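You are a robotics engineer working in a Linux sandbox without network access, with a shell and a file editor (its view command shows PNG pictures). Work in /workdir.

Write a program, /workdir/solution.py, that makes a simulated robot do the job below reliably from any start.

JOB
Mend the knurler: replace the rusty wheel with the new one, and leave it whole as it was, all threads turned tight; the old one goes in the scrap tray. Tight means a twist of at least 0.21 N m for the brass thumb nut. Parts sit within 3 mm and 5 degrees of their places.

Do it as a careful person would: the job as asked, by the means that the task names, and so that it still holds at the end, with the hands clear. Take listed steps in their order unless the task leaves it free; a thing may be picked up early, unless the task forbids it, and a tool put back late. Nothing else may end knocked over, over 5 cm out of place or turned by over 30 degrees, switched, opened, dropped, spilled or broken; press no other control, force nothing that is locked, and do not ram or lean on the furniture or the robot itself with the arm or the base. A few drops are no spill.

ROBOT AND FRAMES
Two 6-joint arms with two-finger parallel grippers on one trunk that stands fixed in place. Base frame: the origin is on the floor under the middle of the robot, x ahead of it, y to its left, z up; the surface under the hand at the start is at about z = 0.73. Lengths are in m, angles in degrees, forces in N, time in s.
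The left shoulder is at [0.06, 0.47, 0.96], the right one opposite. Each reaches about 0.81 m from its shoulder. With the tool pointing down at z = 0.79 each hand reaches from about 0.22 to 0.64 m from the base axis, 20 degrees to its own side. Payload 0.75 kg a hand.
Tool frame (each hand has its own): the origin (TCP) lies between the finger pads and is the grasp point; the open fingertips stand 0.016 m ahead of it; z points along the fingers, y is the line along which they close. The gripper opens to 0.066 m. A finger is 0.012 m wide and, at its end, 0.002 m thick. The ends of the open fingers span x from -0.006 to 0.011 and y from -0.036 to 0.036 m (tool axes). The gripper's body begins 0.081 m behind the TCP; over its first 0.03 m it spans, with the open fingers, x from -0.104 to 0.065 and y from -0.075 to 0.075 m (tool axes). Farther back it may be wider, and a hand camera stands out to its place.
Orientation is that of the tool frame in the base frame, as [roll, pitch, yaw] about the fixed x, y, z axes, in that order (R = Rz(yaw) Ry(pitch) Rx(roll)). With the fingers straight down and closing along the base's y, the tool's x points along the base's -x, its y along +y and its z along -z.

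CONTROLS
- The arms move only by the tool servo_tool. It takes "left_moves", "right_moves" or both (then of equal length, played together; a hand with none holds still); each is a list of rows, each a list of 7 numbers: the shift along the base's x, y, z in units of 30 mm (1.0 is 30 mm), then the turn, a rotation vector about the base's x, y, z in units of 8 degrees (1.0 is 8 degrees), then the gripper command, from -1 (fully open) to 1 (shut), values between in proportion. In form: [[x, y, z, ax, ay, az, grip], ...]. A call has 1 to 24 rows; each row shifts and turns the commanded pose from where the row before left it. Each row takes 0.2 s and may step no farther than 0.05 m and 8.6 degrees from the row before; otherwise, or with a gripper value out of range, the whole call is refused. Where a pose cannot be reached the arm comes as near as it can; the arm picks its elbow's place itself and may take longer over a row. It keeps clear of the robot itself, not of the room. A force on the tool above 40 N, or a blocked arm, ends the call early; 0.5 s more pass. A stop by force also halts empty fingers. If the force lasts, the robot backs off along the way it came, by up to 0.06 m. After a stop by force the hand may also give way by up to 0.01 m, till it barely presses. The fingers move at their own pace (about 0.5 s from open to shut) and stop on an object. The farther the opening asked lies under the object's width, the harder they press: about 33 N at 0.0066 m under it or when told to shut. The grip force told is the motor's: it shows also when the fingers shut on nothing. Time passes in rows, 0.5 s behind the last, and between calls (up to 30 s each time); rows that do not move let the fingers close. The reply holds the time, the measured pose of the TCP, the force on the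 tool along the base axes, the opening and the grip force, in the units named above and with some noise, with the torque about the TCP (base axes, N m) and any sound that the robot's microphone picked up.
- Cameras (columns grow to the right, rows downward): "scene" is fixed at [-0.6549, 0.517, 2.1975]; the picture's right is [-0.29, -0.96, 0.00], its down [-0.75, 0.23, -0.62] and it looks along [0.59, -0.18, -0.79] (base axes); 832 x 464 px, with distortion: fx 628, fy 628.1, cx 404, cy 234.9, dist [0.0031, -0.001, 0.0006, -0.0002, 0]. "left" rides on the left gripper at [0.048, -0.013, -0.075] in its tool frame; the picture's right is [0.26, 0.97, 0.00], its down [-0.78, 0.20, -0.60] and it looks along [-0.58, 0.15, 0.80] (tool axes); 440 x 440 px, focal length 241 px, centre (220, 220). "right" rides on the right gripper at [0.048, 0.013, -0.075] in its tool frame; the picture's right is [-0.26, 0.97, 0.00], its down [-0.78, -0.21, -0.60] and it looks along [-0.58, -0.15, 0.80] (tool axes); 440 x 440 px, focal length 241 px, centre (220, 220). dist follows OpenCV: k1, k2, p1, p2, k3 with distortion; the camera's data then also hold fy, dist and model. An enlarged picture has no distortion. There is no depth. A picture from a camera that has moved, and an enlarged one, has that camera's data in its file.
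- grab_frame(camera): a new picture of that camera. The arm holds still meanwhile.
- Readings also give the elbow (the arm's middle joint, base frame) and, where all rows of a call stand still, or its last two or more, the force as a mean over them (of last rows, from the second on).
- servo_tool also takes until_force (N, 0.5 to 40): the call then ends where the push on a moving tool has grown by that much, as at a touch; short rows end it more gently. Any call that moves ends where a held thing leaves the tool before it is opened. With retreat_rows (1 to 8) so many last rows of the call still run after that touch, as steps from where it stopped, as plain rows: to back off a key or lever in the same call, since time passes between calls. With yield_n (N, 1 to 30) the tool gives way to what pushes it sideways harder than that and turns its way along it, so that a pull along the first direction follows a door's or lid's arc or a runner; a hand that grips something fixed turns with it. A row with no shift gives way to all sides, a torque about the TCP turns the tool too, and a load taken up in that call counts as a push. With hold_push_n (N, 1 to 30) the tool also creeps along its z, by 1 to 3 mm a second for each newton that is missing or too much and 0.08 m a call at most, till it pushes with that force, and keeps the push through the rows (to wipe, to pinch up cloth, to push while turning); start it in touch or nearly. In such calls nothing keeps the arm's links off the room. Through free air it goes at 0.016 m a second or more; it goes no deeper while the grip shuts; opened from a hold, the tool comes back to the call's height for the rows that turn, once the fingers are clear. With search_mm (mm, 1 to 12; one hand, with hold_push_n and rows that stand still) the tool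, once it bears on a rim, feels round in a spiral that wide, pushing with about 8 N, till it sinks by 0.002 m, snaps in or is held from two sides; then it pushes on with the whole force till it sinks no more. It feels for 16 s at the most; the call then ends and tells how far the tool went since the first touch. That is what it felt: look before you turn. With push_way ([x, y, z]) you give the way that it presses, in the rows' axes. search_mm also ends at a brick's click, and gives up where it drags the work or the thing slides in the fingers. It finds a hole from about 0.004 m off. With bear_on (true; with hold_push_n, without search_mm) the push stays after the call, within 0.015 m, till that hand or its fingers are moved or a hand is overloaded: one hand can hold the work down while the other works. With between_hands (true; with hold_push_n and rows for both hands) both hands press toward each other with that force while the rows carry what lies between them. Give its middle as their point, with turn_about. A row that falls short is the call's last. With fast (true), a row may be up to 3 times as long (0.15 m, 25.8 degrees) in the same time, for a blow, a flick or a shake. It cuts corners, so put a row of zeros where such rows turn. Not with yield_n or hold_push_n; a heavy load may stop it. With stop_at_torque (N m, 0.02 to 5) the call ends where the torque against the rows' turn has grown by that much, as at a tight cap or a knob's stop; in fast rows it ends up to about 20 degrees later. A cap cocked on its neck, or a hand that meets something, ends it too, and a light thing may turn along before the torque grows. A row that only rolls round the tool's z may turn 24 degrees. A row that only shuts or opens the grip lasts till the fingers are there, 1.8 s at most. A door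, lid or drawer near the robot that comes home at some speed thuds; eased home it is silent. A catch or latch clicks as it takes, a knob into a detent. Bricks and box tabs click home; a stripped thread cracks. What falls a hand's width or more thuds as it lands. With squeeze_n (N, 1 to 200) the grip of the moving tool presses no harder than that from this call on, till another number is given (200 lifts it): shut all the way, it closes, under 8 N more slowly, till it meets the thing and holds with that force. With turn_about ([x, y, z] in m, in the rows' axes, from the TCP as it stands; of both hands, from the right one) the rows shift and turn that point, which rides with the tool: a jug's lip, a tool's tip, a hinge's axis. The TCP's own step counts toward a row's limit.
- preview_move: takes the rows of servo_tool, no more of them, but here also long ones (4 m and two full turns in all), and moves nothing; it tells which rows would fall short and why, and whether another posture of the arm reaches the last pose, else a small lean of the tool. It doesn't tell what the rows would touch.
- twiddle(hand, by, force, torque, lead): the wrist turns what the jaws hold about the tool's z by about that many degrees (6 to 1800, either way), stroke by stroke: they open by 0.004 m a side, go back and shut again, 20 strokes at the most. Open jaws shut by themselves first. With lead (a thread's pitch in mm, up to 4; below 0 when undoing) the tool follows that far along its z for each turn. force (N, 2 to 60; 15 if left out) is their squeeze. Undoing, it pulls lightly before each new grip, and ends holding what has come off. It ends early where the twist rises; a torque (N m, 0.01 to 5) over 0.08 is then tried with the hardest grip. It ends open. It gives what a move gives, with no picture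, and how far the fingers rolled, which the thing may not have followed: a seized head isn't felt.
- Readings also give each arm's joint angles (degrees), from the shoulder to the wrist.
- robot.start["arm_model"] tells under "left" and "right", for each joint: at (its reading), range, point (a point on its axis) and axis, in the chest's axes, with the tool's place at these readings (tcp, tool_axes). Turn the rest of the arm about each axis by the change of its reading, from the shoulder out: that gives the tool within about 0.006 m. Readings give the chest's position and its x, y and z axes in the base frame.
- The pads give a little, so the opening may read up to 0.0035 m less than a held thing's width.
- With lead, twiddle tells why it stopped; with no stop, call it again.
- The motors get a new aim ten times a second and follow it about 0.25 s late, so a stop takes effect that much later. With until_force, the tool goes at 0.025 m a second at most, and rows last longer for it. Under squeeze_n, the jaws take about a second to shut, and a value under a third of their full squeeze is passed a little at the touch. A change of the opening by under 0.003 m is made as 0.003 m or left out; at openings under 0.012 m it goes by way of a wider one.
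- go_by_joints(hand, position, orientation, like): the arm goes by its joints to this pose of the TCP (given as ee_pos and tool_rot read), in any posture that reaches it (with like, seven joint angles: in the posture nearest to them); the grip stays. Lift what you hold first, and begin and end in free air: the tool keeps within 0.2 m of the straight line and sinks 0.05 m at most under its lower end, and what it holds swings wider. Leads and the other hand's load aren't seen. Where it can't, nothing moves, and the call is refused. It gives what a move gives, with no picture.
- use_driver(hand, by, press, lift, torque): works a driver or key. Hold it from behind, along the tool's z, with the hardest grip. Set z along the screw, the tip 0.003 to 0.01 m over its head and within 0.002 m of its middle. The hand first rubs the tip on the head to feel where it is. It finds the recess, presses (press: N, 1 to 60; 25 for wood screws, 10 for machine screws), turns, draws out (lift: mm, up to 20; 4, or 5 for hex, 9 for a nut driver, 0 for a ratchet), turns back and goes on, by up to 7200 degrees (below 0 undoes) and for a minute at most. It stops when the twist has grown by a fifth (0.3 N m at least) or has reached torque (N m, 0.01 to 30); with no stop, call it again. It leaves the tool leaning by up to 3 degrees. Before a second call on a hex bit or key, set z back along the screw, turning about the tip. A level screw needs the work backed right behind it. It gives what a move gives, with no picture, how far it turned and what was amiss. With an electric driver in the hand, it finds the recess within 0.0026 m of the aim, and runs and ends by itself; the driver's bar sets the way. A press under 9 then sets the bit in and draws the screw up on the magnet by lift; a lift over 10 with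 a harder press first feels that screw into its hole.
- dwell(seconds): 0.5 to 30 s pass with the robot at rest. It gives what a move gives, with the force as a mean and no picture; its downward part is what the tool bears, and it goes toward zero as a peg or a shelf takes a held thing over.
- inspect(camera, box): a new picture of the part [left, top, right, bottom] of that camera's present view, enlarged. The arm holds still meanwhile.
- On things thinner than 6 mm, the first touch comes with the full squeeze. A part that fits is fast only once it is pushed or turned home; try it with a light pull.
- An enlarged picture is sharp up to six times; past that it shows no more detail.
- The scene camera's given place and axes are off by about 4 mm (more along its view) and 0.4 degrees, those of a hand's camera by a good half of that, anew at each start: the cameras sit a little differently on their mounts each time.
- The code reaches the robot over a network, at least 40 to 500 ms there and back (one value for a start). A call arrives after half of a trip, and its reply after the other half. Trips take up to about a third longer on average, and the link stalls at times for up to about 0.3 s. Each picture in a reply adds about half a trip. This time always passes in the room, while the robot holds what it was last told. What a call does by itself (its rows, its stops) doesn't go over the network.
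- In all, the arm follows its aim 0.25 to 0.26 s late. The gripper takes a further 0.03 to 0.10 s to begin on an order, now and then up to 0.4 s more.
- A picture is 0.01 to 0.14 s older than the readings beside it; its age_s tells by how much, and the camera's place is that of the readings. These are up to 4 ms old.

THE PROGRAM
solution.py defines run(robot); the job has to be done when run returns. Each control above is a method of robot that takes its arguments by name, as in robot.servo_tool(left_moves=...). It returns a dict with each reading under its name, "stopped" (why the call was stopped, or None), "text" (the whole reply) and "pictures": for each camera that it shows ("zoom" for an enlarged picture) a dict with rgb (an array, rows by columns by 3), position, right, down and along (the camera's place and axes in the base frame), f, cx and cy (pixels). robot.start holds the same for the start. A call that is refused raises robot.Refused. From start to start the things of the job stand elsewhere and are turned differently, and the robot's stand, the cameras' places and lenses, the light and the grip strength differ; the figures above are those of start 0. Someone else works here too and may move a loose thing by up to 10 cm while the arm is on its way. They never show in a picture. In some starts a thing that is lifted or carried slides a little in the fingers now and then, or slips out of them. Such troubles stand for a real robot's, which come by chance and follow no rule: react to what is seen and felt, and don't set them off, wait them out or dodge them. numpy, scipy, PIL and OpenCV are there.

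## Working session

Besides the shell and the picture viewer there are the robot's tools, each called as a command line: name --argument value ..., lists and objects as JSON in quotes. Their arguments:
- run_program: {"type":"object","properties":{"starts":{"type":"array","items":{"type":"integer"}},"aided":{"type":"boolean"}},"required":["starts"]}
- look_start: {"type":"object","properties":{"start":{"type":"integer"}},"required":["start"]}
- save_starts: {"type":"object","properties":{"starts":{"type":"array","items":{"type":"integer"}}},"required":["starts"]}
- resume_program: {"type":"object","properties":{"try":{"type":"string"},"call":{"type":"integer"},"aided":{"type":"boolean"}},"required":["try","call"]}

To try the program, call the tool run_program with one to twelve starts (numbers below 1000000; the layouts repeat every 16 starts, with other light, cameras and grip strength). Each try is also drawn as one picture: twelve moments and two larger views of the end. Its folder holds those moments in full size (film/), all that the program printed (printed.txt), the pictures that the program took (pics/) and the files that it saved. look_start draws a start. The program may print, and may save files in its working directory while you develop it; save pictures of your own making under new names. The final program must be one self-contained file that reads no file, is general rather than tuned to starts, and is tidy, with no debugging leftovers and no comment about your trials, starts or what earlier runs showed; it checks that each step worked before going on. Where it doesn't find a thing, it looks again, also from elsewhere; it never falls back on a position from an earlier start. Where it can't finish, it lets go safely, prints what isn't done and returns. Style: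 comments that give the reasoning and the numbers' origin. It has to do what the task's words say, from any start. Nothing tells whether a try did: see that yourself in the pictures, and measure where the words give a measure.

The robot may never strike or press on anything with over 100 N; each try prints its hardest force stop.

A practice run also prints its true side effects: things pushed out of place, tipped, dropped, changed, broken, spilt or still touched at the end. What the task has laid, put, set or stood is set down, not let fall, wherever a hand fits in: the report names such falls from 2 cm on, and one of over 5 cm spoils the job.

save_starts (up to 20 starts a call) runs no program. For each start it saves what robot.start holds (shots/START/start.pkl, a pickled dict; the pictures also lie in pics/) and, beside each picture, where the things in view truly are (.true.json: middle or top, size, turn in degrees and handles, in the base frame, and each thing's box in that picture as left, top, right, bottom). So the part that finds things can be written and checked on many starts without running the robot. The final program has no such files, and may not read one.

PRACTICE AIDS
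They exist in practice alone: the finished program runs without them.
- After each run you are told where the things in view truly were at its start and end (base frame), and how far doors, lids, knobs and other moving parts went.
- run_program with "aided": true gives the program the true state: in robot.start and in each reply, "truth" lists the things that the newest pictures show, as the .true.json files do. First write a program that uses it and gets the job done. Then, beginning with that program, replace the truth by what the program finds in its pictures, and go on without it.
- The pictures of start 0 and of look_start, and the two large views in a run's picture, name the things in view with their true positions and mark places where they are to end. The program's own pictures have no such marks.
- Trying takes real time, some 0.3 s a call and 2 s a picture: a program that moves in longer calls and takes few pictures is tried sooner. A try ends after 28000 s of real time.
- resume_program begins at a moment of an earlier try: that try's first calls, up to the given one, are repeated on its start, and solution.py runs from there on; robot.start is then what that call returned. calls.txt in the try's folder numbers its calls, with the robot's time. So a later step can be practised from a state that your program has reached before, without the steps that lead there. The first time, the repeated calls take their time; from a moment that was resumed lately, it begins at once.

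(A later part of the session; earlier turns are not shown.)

View /workdir/pics/m.png

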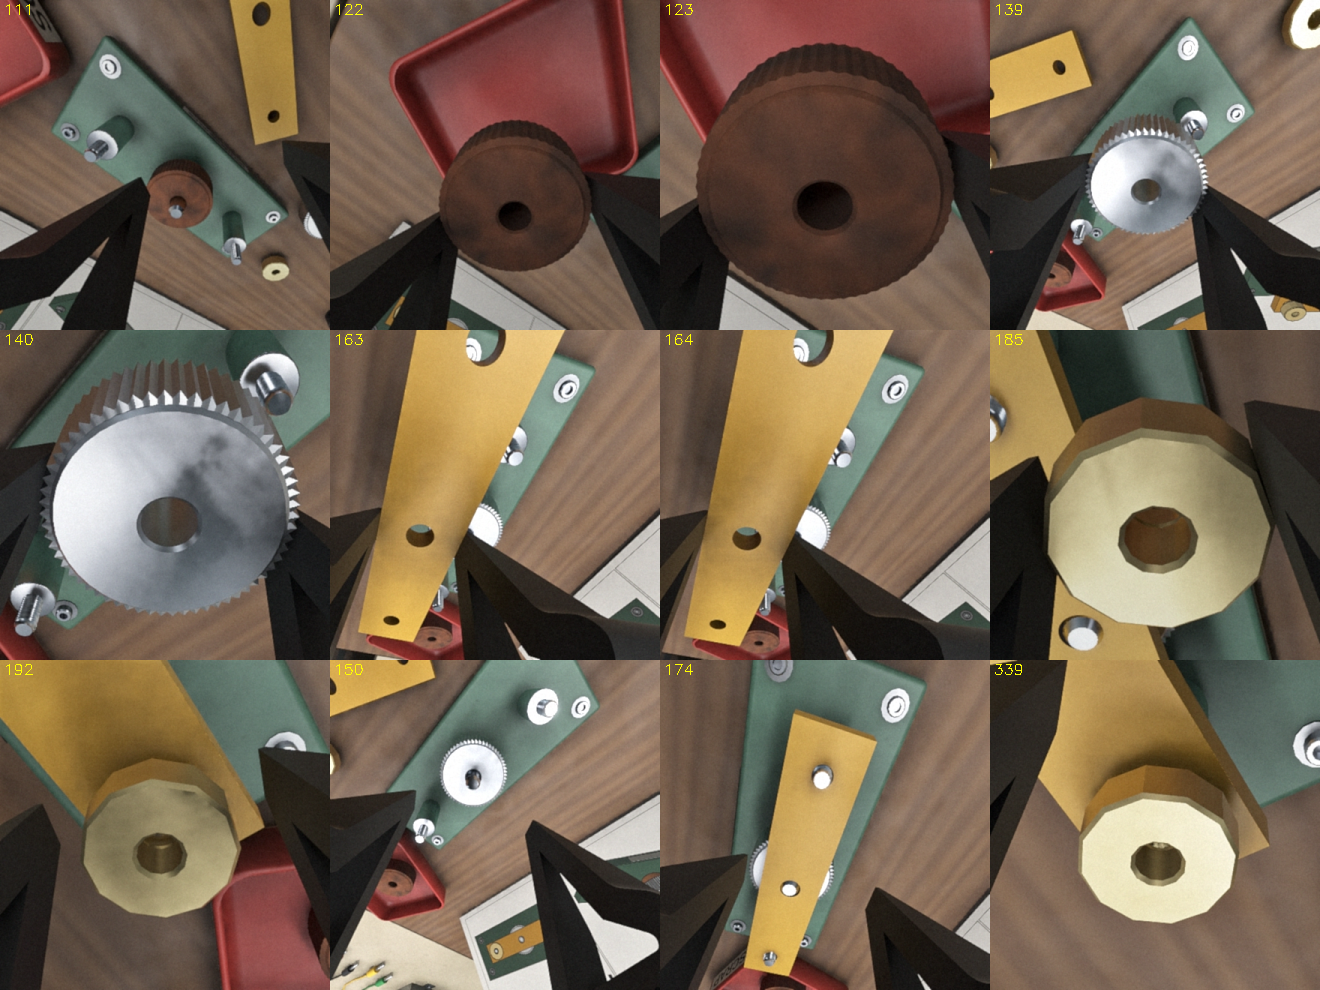

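```bash
cd /workdir && ls && wc -l src/* && cat build.sh && cat src/p1_geo.py src/p2_edges.py
```

```text
build.sh
dev
mont.py
old
pics
pk.py
reach.py
replay.py
runs
shots
solution.py
src
start0
summ.py
t1.py
t10.py
t11.py
t12.py
t13.py
t14.py
t15.py
t16.py
t17.py
t18.py
t19.py
t2.py
t3.py
t4.py
t5.py
t6.py
t7.py
t8.py
t9.py
v012.pkl
v013.pkl
  146 src/p1_geo.py
  197 src/p2_edges.py
  190 src/p3_shapes.py
  261 src/p4_hand.py
  192 src/p5_bench.py
  116 src/p6_plan.py
  370 src/p7_job.py
 1472 total
#!/bin/bash
# build.sh [run calls] : sources + logging, optionally resuming
cd /workdir; cat src/p[1-7]_*.py dev/logwrap.py > solution.py
[ -n "$1" ] && sed -i "s/^_RESUME=None/_RESUME=('$1',$2)/" solution.py
python3 -c "import solution"
import copy
from collections import namedtuple

import cv2
import numpy as np
from scipy.spatial.transform import Rotation

MM = 0.001
DEG = np.pi / 180
UP = np.array([0.0, 0.0, 1.0])


class Setback(Exception):
    """A step went wrong, and can be begun anew."""


class Trouble(Exception):
    """The job cannot be finished."""


# ---------------------------------------------------------------- poses (4 x 4 matrices)

inverse = np.linalg.inv
norm = np.linalg.norm


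def pose_of(position=(0, 0, 0), axes=np.eye(3)):
    pose = np.eye(4)
    pose[:3, :3], pose[:3, 3] = axes, position
    return pose


def turn(vector):
    return Rotation.from_rotvec(vector).as_matrix()


def level(position, yaw=0.0):
    return pose_of(position, turn(UP * yaw))


def raised(pose, height):
    return pose_of(UP * height) @ pose


def turned(pose, angle):
    """The pose turned about its own z."""
    return pose @ level((0, 0, 0), angle)


def carry(pose, points):
    return np.asarray(points, float) @ pose[:3, :3].T + pose[:3, 3]


def nudged(pose, change, pivot=None):
    """The pose shifted by change[:3] and turned by change[3:] about the pivot (or its origin)."""
    pivot = pose[:3, 3] if pivot is None else pivot
    axes = turn(change[3:])
    return pose_of(pivot + change[:3] - axes @ pivot, axes) @ pose


def gap(goal, pose):
    """The change that nudges pose into goal."""
    twist = Rotation.from_matrix(goal[:3, :3] @ pose[:3, :3].T).as_rotvec()
    return np.r_[goal[:3, 3] - pose[:3, 3], twist]


def yaw_of(pose):
    return bearing(pose[:3, 0])


def bearing(way):
    return np.arctan2(way[1], way[0])


def tilt_of(pose):
    return np.arccos(np.clip(pose[2, 2], -1, 1))


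def wrapped(angle, period=2 * np.pi):
    return (angle + period / 2) % period - period / 2


def unit(vectors):
    return vectors / (norm(vectors, axis=-1, keepdims=True) + 1e-12)


def square_up(axes):
    left, _, right = np.linalg.svd(axes)
    return left @ right


def pointing(position, yaw, lean=0.0):
    """A tool pose with the fingers down. The camera looks towards yaw, and the fingertips lean
    that way too. The lean is about the closing line, so the pads stay upright."""
    return pose_of(position, turn(UP * yaw) @ turn([0, np.pi - lean, 0]))


def spread(across, height, tilt, yaw):
    """Standard deviations of a pose, from mm and degrees."""
    return np.array([across * MM, across * MM, height * MM, tilt * DEG, tilt * DEG, yaw * DEG])



# ---------------------------------------------------------------- solids

# A box (half its size) or an upright cylinder (radius, radius, half its height).
Solid = namedtuple("Solid", "round middle half")


def box(half_x, half_y, bottom, top, x=0.0, y=0.0):
    return Solid(False, np.array([x, y, (bottom + top) / 2]), np.array([half_x, half_y, (top - bottom) / 2]))


def cylinder(radius, bottom, top, x=0.0, y=0.0):
    return box(radius, radius, bottom, top, x, y)._replace(round=True)


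def distance(solid, points):
    """From the solid's surface to each point; below zero inside."""
    off = abs(points - solid.middle)
    if solid.round:
        off = np.stack([norm(off[..., :2], axis=-1), 0 * off[..., 1], off[..., 2]], -1)
    off = off - solid.half
    return norm(np.maximum(off, 0), axis=-1) + np.minimum(off.max(-1), 0)


def rim_of(solid):
    """Points round the solid's bottom and top."""
    angle = np.arange(16) * np.pi / 8
    ring = np.column_stack([np.cos(angle), np.sin(angle)])
    if not solid.round:
        ring /= abs(ring).max(1, keepdims=True)
    return solid.middle + solid.half * [[*point, z] for z in (-1, 1) for point in ring]


def hides(solid, points, eye):
    """Which of the points lie behind the solid, seen from eye (all in the solid's frame)."""
    start, way = points - solid.middle, eye - points + 1e-9
    first, second = (-solid.half - start) / way, (solid.half - start) / way
    enter = np.maximum(np.minimum(first, second).max(1), 0)
    leave = np.minimum(np.maximum(first, second).min(1), 1)
    if not solid.round:
        return enter < leave
    nearest = -(start[:, :2] * way[:, :2]).sum(1) / (way[:, :2] ** 2).sum(1)
    passing = start[:, :2] + np.clip(nearest, enter, leave)[:, None] * way[:, :2]
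    return (enter < leave) & (norm(passing, axis=1) < solid.half[0])

# ---------------------------------------------------------------- pictures and edges

class View:
    """A picture with its camera's pose, and the pixels that the fingers cover."""

    def __init__(self, picture):
        self.rgb = cv2.GaussianBlur(picture["rgb"].astype(np.float32), (0, 0), 0.7)
        self.focal = picture["f"]
        self.centre = np.array([picture["cx"], picture["cy"]])
        self.size = np.array(self.rgb.shape[1::-1])
        axes = np.column_stack([picture["right"], picture["down"], picture["along"]])
        self.pose = pose_of(picture["position"], square_up(axes))
        self.covered = np.zeros(self.rgb.shape[:2], np.uint8)

    def placed(self, pose):
        other = copy.copy(self)
        other.pose = pose
        return other

    def without(self, hulls):
        """The same view, with these convex sets of points covered as well."""
        other = copy.copy(self)
        other.covered = self.covered.copy()
        for hull in hulls:
            if carry(inverse(self.pose), hull)[:, 2].min() > 0:
                outline = cv2.convexHull(np.clip(self.pixels(hull), -9999, 9999).astype(np.int32))
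                cv2.fillConvexPoly(other.covered, outline, 1)
        return other

    def pixels(self, points):
        seen = carry(inverse(self.pose), points)
        return seen[..., :2] / np.maximum(seen[..., 2:], 1e-4) * self.focal + self.centre

    def shows(self, pixels, border=4):
        inside = ((pixels > border) & (pixels < self.size - border)).all(-1)
        index = np.clip(pixels, 0, self.size - 1).astype(int)
        return inside & (self.covered[index[..., 1], index[..., 0]] == 0)

    def colours(self, pixels):
        # Pixel middles lie at halves in the camera's figures, at whole numbers in OpenCV's.
        at = (pixels - 0.5).astype(np.float32)
        return cv2.remap(self.rgb, at[..., 0], at[..., 1], cv2.INTER_LINEAR,
                         borderMode=cv2.BORDER_REPLICATE)


Tone = namedtuple("Tone", "red blue light")


def tone(rgb):
    """Log ratios of red and blue to green, which light and shade leave alone, and log brightness."""
    logs = np.log(rgb + 6)
    return Tone(logs[..., 0] - logs[..., 1], logs[..., 2] - logs[..., 1], logs.mean(-1))


def against_wood(view, pixels):
    """The tones at these pixels less that of the table, which takes out the camera's colour cast."""
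    whole = tone(view.rgb)
    # Under any cast the table is a little red and lacks a little blue; paper and steel are not red.
    wood = (abs(whole.red - 0.21) < 0.11) & (abs(whole.blue + 0.2) < 0.15) & (whole.light > 3.6)
    usual = np.median(np.array(whole)[:, wood], 1) if wood.sum() > 500 else (0.19, -0.18, 4.4)
    return Tone(*(value - base for value, base in zip(tone(view.colours(pixels)), usual)))


def over(value, limit, soft=0.04):
    """A soft 'value > limit', from 0 to 1."""
    return 0.5 + 0.5 * np.tanh((value - limit) / (2 * soft))


# How well the tones just inside (a) and outside (b) an edge suit its kind.
EDGE_KINDS = {
    "green": lambda a, b: over(-a.red, 0.02) * over(b.red - a.red, 0.12),
    "yellow": lambda a, b: over(-a.blue, 0.35) * over(b.blue - a.blue, 0.22),
    "yellow top": lambda a, b: over(-a.blue, 0.35) * over(a.light - b.light, 0.15),
    "red": lambda a, b: over(a.red, 0.3) * over(a.red - b.red, 0.15),
    "washer": lambda a, b: over(a.light - b.light, 0.2) * over(-b.red, 0.05),
    "bright": lambda a, b: over(a.light - b.light, 0.15),
    "dark": lambda a, b: over(b.light - a.light, 0.2),
    "any": lambda a, b: over(abs(a.light - b.light) + abs(a.blue - b.blue), 0.15),
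}

# Points on an edge, its direction there, the way out of the face that it bounds, and its weight.
Edge = namedtuple("Edge", "kind points along out weight")
Fit = namedtuple("Fit", "pose share count sigma")


def line_edge(kind, start, end, out, weight=1.0, step=1.5 * MM):
    start, end = np.array(start, float), np.array(end, float)
    count = max(2, int(norm(end - start) / step))
    points = start + ((np.arange(count) + 0.5) / count)[:, None] * (end - start)
    return Edge(kind, points, np.tile(unit(end - start), (count, 1)), np.tile(out, (count, 1)), weight)


def ring_edge(kind, middle, radius, weight=1.0):
    count = 12 * max(2, int(radius / (3 * MM)))
    angle = (np.arange(count) + 0.5) * 2 * np.pi / count
    out = np.column_stack([np.cos(angle), np.sin(angle), 0 * angle])
    return Edge(kind, middle + radius * out, np.cross(UP, out), out, weight)


def visible_edges(view, shape, pose, blockers):
    """Per edge of the shape: the edge, and its visible points with their pixels and normals."""
    eye = view.pose[:3, 3]
    edges = shape.edges(carry(inverse(pose), eye))
    points = carry(pose, np.vstack([edge.points for edge in edges]))
    free = view.shows(view.pixels(points))
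    # An edge is tested from 2 mm nearer to the eye, so that its own solid does not hide it.
    points += 2 * MM * unit(eye - points)
    for other, place in [(shape, pose), *blockers]:
        back = inverse(place)
        for solid in other.solids:
            free &= ~hides(solid, carry(back, points), carry(back, eye))
    for edge, shown in zip(edges, np.split(free, np.cumsum([len(edge.points) for edge in edges]))):
        if shown.any():
            pixels, ahead, outside = (view.pixels(carry(pose, (edge.points + 1e-4 * step)[shown]))
                                      for step in (0, edge.along, edge.out))
            normals = unit(ahead - pixels)[:, ::-1] * [-1, 1]
            normals *= np.sign(((outside - pixels) * normals).sum(1))[:, None]
            yield edge, edge.points[shown], pixels, normals


def seek_edges(view, kind, pixels, normals, reach):
    """How far along each normal (pixels) the best edge of this kind lies, and whether there is one."""
    steps = np.arange(-np.ceil(reach) - 3, np.ceil(reach) + 3.1, 0.5)
    line = pixels[:, None] + steps[None, :, None] * normals[:, None]
    side = (normals[:, ::-1] * [-1, 1])[:, None]
    profile = sum(view.colours(line + k * side) for k in (-1, 0, 1)) / 3
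    steps = steps[6:-6]
    slope = norm(profile[:, 7:-5] - profile[:, 5:-7], axis=-1)
    peak = np.zeros(slope.shape, bool)
    peak[:, 1:-1] = (slope[:, 1:-1] >= slope[:, :-2]) & (slope[:, 1:-1] > slope[:, 2:])
    suits = EDGE_KINDS[kind](tone(profile[:, 2:-10]), tone(profile[:, 10:-2]))
    score = peak * suits * slope / (slope + 10) * np.exp(-0.8 * (steps / reach) ** 2)
    rows, best = np.arange(len(pixels)), np.clip(score.argmax(1), 1, len(steps) - 2)
    before, at, after = (slope[rows, best + k] for k in (-1, 0, 1))
    fraction = np.clip((before - after) / (2 * (before - 2 * at + after) - 1e-9), -0.5, 0.5)
    return steps[best] + 0.5 * fraction, score[rows, best] > 0.15


def slide(view, shape, pose, reach, blockers=()):
    """The pose shifted across the line of sight, by up to reach (m), to where its edges suit best."""
    depth = carry(inverse(view.pose), pose[:3, 3])[2]
    span = reach / depth * view.focal
    step = max(1.0, span / 25)
    shifts = np.stack(np.meshgrid(*[np.arange(-span, span + step, step)] * 2), -1)
    straddle = max(2.0, 1.3 * MM / depth * view.focal, step)
    score, middle = np.zeros(shifts.shape[:2]), []
    for edge, points, pixels, normals in visible_edges(view, shape, pose, blockers):
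        middle.append(points)
        at = pixels[::3, None] + shifts.reshape(1, -1, 2)
        across = straddle * normals[::3, None]
        suits = EDGE_KINDS[edge.kind](tone(view.colours(at - across)), tone(view.colours(at + across)))
        score += (suits * view.shows(at)).sum(0).reshape(score.shape)
    if not middle:
        return pose
    score = cv2.GaussianBlur(score, (0, 0), 1.0) * (1 - 0.1 * (norm(shifts, axis=-1) / span) ** 2)
    shift = shifts[np.unravel_index(score.argmax(), score.shape)]
    depth = carry(inverse(view.pose) @ pose, np.vstack(middle).mean(0))[2]
    return pose_of(view.pose[:3, :2] @ shift * depth / view.focal) @ pose


def fit(views, shape, guess, sigma, start=None, pivot=None, blockers=(), reach=4 * MM):
    """The shape's pose from its edges in the views. guess and sigma are what was known before
    (turns about pivot); the search begins at start, reach wide, and narrows."""
    pivot = guess[:3, 3] if pivot is None else pivot
    pose = guess if start is None else start
    reaches = [reach * 0.6 ** k for k in range(9) if reach * 0.6 ** k > 0.7 * MM] + [0.6 * MM] * 2
    for width in reaches:
        found, sought = [], 0
        for view in views:
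            for edge, points, pixels, normals in visible_edges(view, shape, pose, blockers):
                scale = view.focal / carry(inverse(view.pose) @ pose, points)[:, 2].mean()
                wide = max(2.0, width * scale)
                offsets, good = seek_edges(view, edge.kind, pixels, normals, wide)
                sought += len(points)
                # An edge is placed to 0.3 px, and a shape is only so true.
                noise = np.hypot(0.3, shape.true_to * scale)
                found.append((view, points[good], (pixels + offsets[:, None] * normals)[good],
                              normals[good], edge.weight, noise, max(1.5 * noise, wide / 4)))
        for _ in range(4):
            moved = gap(pose @ inverse(guess) @ pose_of(pivot), pose_of(pivot))
            centre = pivot + moved[:3]
            normal, pull, count = np.diag(sigma ** -2.0), moved / sigma ** 2, 0
            for view, points, targets, normals, weight, noise, outlier in found:
                points = carry(pose, points)
                seen = carry(inverse(view.pose), points)
                miss = ((view.pixels(points) - targets) * normals).sum(1)
                slope = np.column_stack([normals, -(normals * seen[:, :2]).sum(1) / seen[:, 2]])
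                slope = (slope * view.focal / seen[:, 2:]) @ view.pose[:3, :3].T
                rows = np.hstack([slope, np.cross(points - centre, slope)])
                # Neighbours on an edge share their errors, so ten count as one.
                weights = 0.1 * weight / noise ** 2 / (1 + (miss / outlier) ** 2)
                normal, pull = normal + rows.T @ (weights[:, None] * rows), pull + rows.T @ (weights * miss)
                count += int((abs(miss) < 2.5 * noise).sum())
            pose = nudged(pose, -np.linalg.solve(normal, pull), centre)
    return Fit(pose, count / max(sought, 1), count, np.sqrt(np.diag(inverse(normal))))
```

```bash
cd /workdir && cat src/p3_shapes.py src/p4_hand.py
```

```text
# ---------------------------------------------------------------- the things

TABLE = 0.73
# The sizes were measured in enlarged pictures. The knurler's frame has its origin on the table
# under the axle, x along the bridge and z up; a thing's frame lies in the middle of its underside.
STUDS = (-58 * MM, 58 * MM)
STUD_TOP, AXLE_TOP = 67.5 * MM, 63 * MM
WHEEL_SEAT, BRIDGE_SEAT, NUT_SEAT = 28 * MM, 51 * MM, 61 * MM
# The studs are M8, and stand 6 mm deep in a nut.
PITCH, THREAD = 1.25 * MM, 6 * MM
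FINGERTIP = 16 * MM
# The fingers' middle lies this far along the tool's x from the wrist's axis (seen by rolling the wrist).
PAD_OFF = 3.4 * MM
# The robot's own deck, as the scene camera shows it.
DECK = box(0.17, 0.6, TABLE, 0.83)


class Shape:
    """A shape has solids and edges(eye). One that is sought also has body (its outline) and
    looks(tone), which tells how well a colour suits its top. A part has width (between the fingers),
    low (the fingertips' height over its underside), pad (its middle along the tool's x) and entry
    (the height at which it meets its pegs)."""
    solids = ()
    true_to = 0.1 * MM


def sides_of(half):
    """A rectangle's four sides, as their two ends and the way out."""
    corners = np.array([[1, -1, 0], [1, 1, 0], [-1, 1, 0], [-1, -1, 0]]) * [*half[:2], 0]
    for start, end in zip(corners, np.roll(corners, -1, 0)):
        yield start, end, unit(start + end)


class Nut(Shape):
    # It is held on the wrist's axis, so that rolling the wrist turns it in place.
    height, width, low, pad, entry = 16 * MM, 29 * MM, 3.5 * MM, 0.0, STUD_TOP
    body = cylinder(15 * MM, 0, height)
    solids = [body]

    def edges(self, eye):
        return [ring_edge("bright", UP * self.height, 13.97 * MM), ring_edge("dark", UP * self.height, 4.95 * MM)]

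    def looks(self, tone):
        return over(tone.light, 0.45, 0.08) * over(-tone.red, 0.07)


class Bridge(Shape):
    # The wheel's rim stands out 1 mm under it, so the fingertips must not reach past its underside.
    height, width, low, pad, entry = 10 * MM, 32 * MM, 2 * MM, PAD_OFF, STUD_TOP
    body = box(75 * MM, 16 * MM, 0, height)
    solids = [body]

    def edges(self, eye):
        top = UP * self.height
        edges = [ring_edge("any", top, 5.2 * MM)] + [ring_edge("any", top + [x, 0, 0], 4.4 * MM) for x in STUDS]
        for start, end, out in sides_of(self.body.half):
            side_shows = (eye - start) @ out / eye[2]
            if side_shows < 0:
                edges.append(line_edge("yellow", start + top, end + top, out))
            elif side_shows > 0.1:
                edges.append(line_edge("yellow top", start + top, end + top, out))
                edges.append(line_edge("yellow", start, end, out, 0.5))
        return edges

    def looks(self, tone):
        return over(-tone.blue, 0.2) * over(-abs(tone.red), -0.17) * over(tone.light, 0)


class Wheel(Shape):
    # The pads sink between its teeth, so it reads 1.5 mm narrower than it is.
    height, width, low, pad, entry = 22 * MM, 46.5 * MM, 5 * MM, PAD_OFF, AXLE_TOP
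    body = cylinder(24 * MM, 0, height)
    solids = [body]

    def edges(self, eye):
        # The face mirrors the room, so it may be lighter or darker than its chamfers.
        return [ring_edge("any", UP * self.height, radius * MM) for radius in (21.25, 5.9)]

    def looks(self, tone):
        return over(tone.light, 0.3, 0.08) * over(tone.blue, 0.07)


class RustyWheel(Wheel):
    def looks(self, tone):
        return over(-tone.light, 0.2, 0.08) * over(tone.red, 0.0)


class Tray(Shape):
    height, floor, true_to = 30 * MM, 4 * MM, 0.6 * MM
    body = box(50 * MM, 60 * MM, 0, height)
    solids = [box(*np.array(wall) * MM) for side in (-1, 1)
              for wall in ((2.5, 60, 0, 30, side * 47.5, 0), (50, 2.5, 0, 30, 0, side * 57.5))]

    def edges(self, eye):
        """Its rim is a light bead, 2.4 mm wide, over shaded walls; the corners are rounded."""
        edges = []
        for start, end, out in sides_of(self.body.half - 0.8 * MM):
            ends = np.array([start, end]) + np.outer([12 * MM, -12 * MM], unit(end - start)) + UP * 29.5 * MM
            outside_shows = (eye - start) @ out / eye[2]
            if outside_shows < 0.05:
                edges.append(line_edge("red", *ends, out, step=2.5 * MM))
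            if outside_shows < -0.1:
                edges.append(line_edge("bright", *(ends - 2.4 * MM * out), -out, step=2.5 * MM))
            if outside_shows > 0.1:
                edges.append(line_edge("bright", *ends, out, step=2.5 * MM))
        return edges

    def looks(self, tone):
        return over(tone.red, 0.2)


class Knurler(Shape):
    """The fixed base with its pegs, together with the parts that are known to sit on it."""
    fixed = ([box(95 * MM, 40 * MM, 0, 13.5 * MM), cylinder(12 * MM, 0, WHEEL_SEAT), cylinder(5 * MM, 0, AXLE_TOP)]
             + [cylinder(radius * MM, 0, top, x) for x in STUDS for radius, top in ((10, BRIDGE_SEAT), (4, STUD_TOP))])

    def __init__(self, seated=()):
        self.seated = list(seated)
        self.solids = self.fixed + [shape.body._replace(middle=shape.body.middle + seat) for shape, seat in self.seated]

    def edges(self, eye):
        edges = [ring_edge("any", UP * AXLE_TOP, 3.58 * MM)]
        edges += [ring_edge("any", [x, 0, STUD_TOP], 3 * MM) for x in STUDS]
        edges += [ring_edge("washer", np.array([x, y, 15.3]) * MM, 6.36 * MM) for x in (-83, 83) for y in (-28, 28)]
        # The base's rim is rounded by 2 mm; where its dark side shows, the outline is not used.
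        for start, end, out in sides_of(np.array([93, 38]) * MM):
            start, end = start + UP * 12 * MM, end + UP * 12 * MM
            if (eye - start) @ out < 0:
                graze = unit(np.cross(end - start, eye - start))
                graze *= 2 * MM * np.sign(graze @ out)
                edges.append(line_edge("green", start + graze, end + graze, out, 0.3, 2.5 * MM))
        for shape, seat in self.seated:
            if not isinstance(shape, RustyWheel):
                edges += [edge._replace(points=edge.points + seat) for edge in shape.edges(eye - seat)]
        return edges


class Gripper(Shape):
    """The gripper in the tool's frame; its fingers were measured in enlarged pictures."""

    def __init__(self, width):
        self.width = width

    def both(self, points):
        points = np.array(points) * MM + [PAD_OFF, self.width / 2, 0]
        return [points * [1, side, 1] for side in (-1, 1)]

    def edges(self, eye):
        ends = self.both([[3.9, 0, 16], [-3.9, 0, 16], [-5.3, 0.15, 14.5], [-12.7, 2.2, -6],
                          [5.1, 3.3, 14.5], [9.8, 11.1, -6]])
        outs = np.array([[0, -1, 0], [-1, -1, 0], [1, 1, 0]])
        return [line_edge("dark", *points[2 * k:2 * k + 2], outs[k] * [1, side, 1], step=0.6 * MM)
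                for side, points in zip((-1, 1), ends) for k in range(3)]

    def blades(self):
        """Points on the two tapered blades, from the tips to the knuckles."""
        tip = [[x, y, 16.7] for x in (-5.5, 0, 5.5) for y in (-0.5, 3.5)]
        root = [[x, y, -46] for x in (-28, -3, 21) for y in (-0.5, 29)]
        return self.both(np.linspace(tip, root, 8).reshape(-1, 3))

    def hulls(self):
        """Convex pieces that hold what the camera sees of the fingers."""
        return self.blades() + self.both([[x, y, z] for x in (-20, 20) for y in (0, 34) for z in (-42, -62)])

    def outline(self):
        """The points that could meet something: blades, camera housing and body."""
        housing = box(17 * MM, 30 * MM, -85 * MM, -51 * MM, 48 * MM)
        body = box(85 * MM, 75 * MM, -111 * MM, -81 * MM, -20 * MM)
        return np.vstack([*self.blades(), rim_of(housing)[16:], rim_of(body)[16:]])


class Thing:
    """A part or the tray, and where it is: in a hand, on its seat in the knurler, or loose."""

    def __init__(self, name, shape, seat=None):
        self.name, self.shape = name, shape
        self.seat = None if seat is None else np.array(seat, float)
        self.seated, self.hand, self.place = False, None, None

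    @property
    def pose(self):
        return self.place if self.hand is None else self.hand.pose @ self.place

    def rests(self, pose, seated=False):
        self.seated, self.hand, self.place = seated, None, pose

    def held(self, hand, pose_in_tool):
        self.seated, self.hand, self.place = False, hand, pose_in_tool

# ---------------------------------------------------------------- one arm

class Arm:
    """Kinematics from the robot's arm model; the place of a seventh joint in it is empty."""

    def __init__(self, start, side):
        model, chest = start["arm_model"][side], np.array(start["chest position"])
        self.used = norm(model["axis"], axis=1) > 0.5
        self.zero = np.radians(model["at"])[self.used]
        self.low, self.high = np.radians(model["range"])[self.used].T
        self.axes = unit(np.array(model["axis"])[self.used])
        self.points = np.array(model["point"])[self.used] + chest
        self.tool = pose_of(model["tcp"] + chest, square_up(np.transpose(model["tool_axes"])))
        self.shoulder = self.points[1]
        self.reach = norm(self.points[2] - self.shoulder) + norm(self.points[4] - self.points[2])
        self.hand = norm(self.tool[:3, 3] - self.points[4])

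    def forward(self, joints):
        """The tool's pose, and how it changes with each joint."""
        pose, axes, points = np.eye(4), [], []
        for axis, point, twist in zip(self.axes, self.points, turn(self.axes * (joints - self.zero)[:, None])):
            axes.append(pose[:3, :3] @ axis)
            points.append(carry(pose, point))
            pose = pose @ pose_of(point - twist @ point, twist)
        pose = pose @ self.tool
        return pose, np.vstack([np.cross(axes, pose[:3, 3] - points).T, np.transpose(axes)])

    def solve(self, goal, joints):
        for _ in range(60):
            pose, slopes = self.forward(joints)
            miss = gap(goal, pose)
            if norm(miss) < 2e-5:
                break
            step = np.linalg.solve(slopes.T @ slopes + 1e-5 * np.eye(6), slopes.T @ miss)
            joints = joints + step * min(1, 0.3 / abs(step).max())
            joints[:5] = np.clip(joints, self.low, self.high)[:5]
        joints = np.r_[joints[:5], wrapped(joints[5])]
        return np.clip(joints, self.low, self.high)


class Hand:
    """An arm with its gripper and camera. Poses given to it and told by it are true ones: the
    difference from the motors' readings is kept in self.error and measured on the knurler."""

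    OPEN = 66 * MM
    # Half of each joint's dead band, measured by rocking the joints, and taken a little small.
    BAND = np.array([0.2, 0.7, 0.4, 0.03, 0.03, 0.03]) * DEG

    def __init__(self, link, side):
        self.link, self.side = link, side
        self.arm = Arm(link.robot.start, side)
        self.blank = View(link.robot.start["pictures"][side])
        self.mount = self.camera = inverse(self.read) @ self.blank.pose
        self.roll_sign = np.sign(self.arm.axes[5] @ -self.arm.tool[:3, 2])
        self.error = np.zeros(6)
        self.calibrated = self.fixed = False
        self.grip = -1.0
        # In front of its shoulder and high up, it is clear of the work and of the other hand.
        self.home = pointing([0.27, 0.85 * self.arm.shoulder[1], 1.0], 0)
        self.forget_aim()

    def reading(self, name):
        return self.link.state[f"{self.side}_{name}"]

    @property
    def read(self):
        axes = Rotation.from_euler("xyz", self.reading("tool_rot"), degrees=True).as_matrix()
        return pose_of(self.reading("ee_pos"), axes)

    @property
    def pose(self):
        return nudged(self.read, self.error)

    @property
    def joints(self):
        """The joints' readings are coarser than the tool's, so they only seed the solution."""
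        return self.arm.solve(self.read, np.radians(self.reading("joint angles"))[self.arm.used])

    @property
    def width(self):
        return self.reading("width")

    @property
    def rolled(self):
        """The wrist's roll from the middle of its range, anticlockwise seen from above."""
        return self.roll_sign * self.joints[5]

    def as_read(self, pose):
        return nudged(pose, -self.error)

    def to_spare(self, pose, shifts=0):
        """How much farther the wrist could go from the shoulder at this pose, or at shifts from it."""
        arm, pose = self.arm, self.as_read(pose)
        return arm.reach - norm(pose[:3, 3] + shifts - arm.hand * pose[:3, 2] - arm.shoulder, axis=-1)

    def outward(self, point):
        """The yaw at which the wrist's roll is in the middle of its range."""
        return bearing(point - self.arm.shoulder)

    def off(self, goal, point=(0, 0, 0)):
        """The change that would bring this point of the tool to its place at the goal."""
        return gap(goal @ pose_of(point), self.pose @ pose_of(point))

    # -- moving

    def forget_aim(self):
        """After a stop, the commanded pose is near the measured one."""
        self.aim, self.slack = self.joints, np.zeros(6)

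    def go_by_joints(self, goal):
        """Afterwards the commanded pose is known exactly."""
        joints = self.arm.solve(self.as_read(goal), self.joints)
        pose = self.arm.forward(joints)[0]
        like = np.zeros(7)
        like[self.arm.used] = np.degrees(joints)
        self.link.call("go_by_joints", hand=self.side, position=pose[:3, 3].tolist(), like=like.tolist(),
                       orientation=Rotation.from_matrix(pose[:3, :3]).as_euler("xyz", degrees=True).tolist())
        self.aim, self.slack = joints, np.zeros(6)

    def rows_to(self, aim, pace, turning):
        """Rows that take the commanded tool on a straight line to where these joints put it."""
        first, last = self.arm.forward(self.aim)[0], self.arm.forward(aim)[0]
        way = last[:3, 3] - first[:3, 3]
        count = max(1, int(np.ceil(norm(way) / pace)), int(abs(aim - self.aim)[5] / (30 * DEG)))
        while True:
            poses = [pose_of(first[:3, 3] + share * way,
                             self.arm.forward(self.aim + share * (aim - self.aim))[0][:3, :3])
                     for share in np.linspace(0, 1, count + 1)]
            steps = np.array([gap(after, before) for before, after in zip(poses, poses[1:])])
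            widest = norm(steps[:, 3:], axis=1).max()
            if widest <= turning:
                return (steps / np.repeat([30 * MM, 8 * DEG], 3)).tolist()
            count = int(np.ceil(count * widest / turning))

    def drive(self, change, width=None, pace=30 * MM, turning=8 * DEG, **options):
        """Set the fingers, then change the joints by this much. A joint only follows once its
        command has crossed the dead band, so that part is added. Tells whether an option stopped it."""
        before = self.joints
        moving = abs(change) > 0.25 * self.BAND
        slack = np.where(moving, np.sign(change) * self.BAND, self.slack)
        aim = np.clip(self.aim + moving * change + slack - self.slack, self.arm.low + DEG, self.arm.high - DEG)
        rows = self.rows_to(aim, pace, turning) if moving.any() else []
        if width is not None:
            self.grip = float(np.clip(1 - 2 * width / self.OPEN, -1, 1))
            rows.insert(0, [0.0] * 6)
        for first in range(0, len(rows), 24):
            moves = [[*row, self.grip] for row in rows[first:first + 24]]
            stopped = self.link.call("servo_tool", **{f"{self.side}_moves": moves}, **options)["stopped"]
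            if stopped:
                self.forget_aim()
                if "stop_at_torque" in options and "left the tool" not in stopped:
                    return True
                raise Setback(f"the {self.side} hand was stopped: {stopped}")
        moved = self.joints - before
        slack = np.clip(self.slack + aim - self.aim - moved, -self.BAND, self.BAND)
        self.aim, self.slack = aim, np.where(abs(moved) > 0.25 * DEG, np.sign(moved) * self.BAND, slack)
        return False

    def set_width(self, width):
        self.drive(np.zeros(6), width)

    def go(self, goal, **options):
        """One move to the goal, good to a few millimetres."""
        joints = self.joints
        self.drive(self.arm.solve(self.as_read(goal), joints) - joints, **options)

    def rise(self, height, **options):
        self.go(raised(self.pose, height), **options)

    def roll(self, angle, **options):
        """Turn the wrist alone, in the long rows that a pure roll may have."""
        change = np.array([0, 0, 0, 0, 0, self.roll_sign * angle])
        try:
            return self.drive(change, **{"turning": 22 * DEG, **options})
        except self.link.robot.Refused:
            return self.drive(change, **{**options, "turning": 8 * DEG})

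    def creep(self, goal, point):
        """A fine step. Shoulder and elbow stick, so they only set the height, and the wrist swings
        the point into place as long as that tilts the tool by no more than 1.2 degrees."""
        miss, joints = self.off(goal, point), self.joints
        pose, slopes = self.arm.forward(joints)
        slopes[:3] += np.cross(slopes[3:].T, pose[:3, :3] @ point).T
        change = np.zeros(6)
        if abs(miss[2]) > 1 * MM:
            change = self.arm.solve(raised(pose, miss[2]), joints) - joints
        # The wrist scatters by about 0.7 mm a move, so a little less than the whole miss is asked.
        swing = 0.85 * np.linalg.solve(slopes[[0, 1, 5], 3:], miss[[0, 1, 5]])
        if norm(miss[3:5] - slopes[3:5, 3:] @ swing) > 1.2 * DEG:
            self.go(goal, pace=8 * MM)
        else:
            self.drive(change + np.r_[0, 0, 0, swing], pace=8 * MM)

    def settle(self, goal, point, across, yaw=3 * DEG, steps=6):
        """Creep until the point is this near to its place; tells whether it is."""
        for step in range(steps + 1):
            miss = self.off(goal, point)
            if norm(miss[:2]) < across and abs(miss[2]) < 1.3 * MM and abs(miss[5]) < yaw:
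                return True
            if step < steps:
                self.creep(goal, point)
        return False

    # -- seeing

    def would_see(self, pose):
        """The camera's field at this tool pose, with the fingers as they are."""
        return self.blank.placed(self.camera).without(Gripper(self.width).hulls()).placed(pose @ self.camera)

    def look(self, points=None):
        """A picture, enlarged to the part that holds these points if any are given."""
        if points is None:
            picture = self.link.call("grab_frame", camera=self.side)["pictures"][self.side]
        else:
            picture = self.link.enlarge(self.side, self.blank.placed(self.pose @ self.camera), points)
        view = View(picture)
        view.hand, view.read = self, view.pose @ inverse(self.mount)
        return self.corrected(view.placed(self.camera).without(Gripper(self.width).hulls()))

    def corrected(self, view):
        return view.placed(nudged(view.read, self.error) @ self.camera)

    def learn(self, view):
        """Take the error from a view whose true pose is known."""
        self.error, self.fixed = gap(view.pose @ inverse(self.camera), view.read), True

    def calibrate(self):
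        """The camera sits a little off its given place: find where, from the fingertips."""
        fingers = Gripper(self.width)
        views = [self.look(carry(self.pose, tip + np.array([[-13, -13, 0], [13, 13, 0]]) * MM)).placed(self.camera)
                 for tip in fingers.both([0, 3, 10])]
        for view in views:
            view.covered[:] = 0
        start = np.mean([slide(view, fingers, np.eye(4), 7 * MM) for view in views], 0)
        found = fit(views, fingers, np.eye(4), spread(3, 3, 0.15, 0.15), start, reach=3 * MM)
        note('calibrate', self.side, found.share, mmdeg(gap(found.pose, np.eye(4))))
        if found.share > 0.6:
            self.camera, self.calibrated = inverse(found.pose) @ self.camera, True


class Link:
    """The robot, with its latest readings."""

    def __init__(self, robot):
        self.robot, self.state = robot, robot.start

    def call(self, control, **arguments):
        reply = getattr(self.robot, control)(**arguments)
        if "left_ee_pos" in reply:
            self.state = reply
        return reply

    def enlarge(self, camera, whole, points):
        """An enlarged picture round the points; whole is the camera's full view."""
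        pixels = np.clip(whole.pixels(points), 0, whole.size)
        low, high = pixels.min(0), pixels.max(0)
        size = whole.size * np.clip(((high - low) / whole.size).max(), 1 / 6, 1)
        corner = np.clip((low + high - size) / 2, 0, whole.size - size)
        edges = [int(value) for value in (*corner, *(corner + size))]
        return self.call("inspect", camera=camera, box=edges)["pictures"]["zoom"]
```

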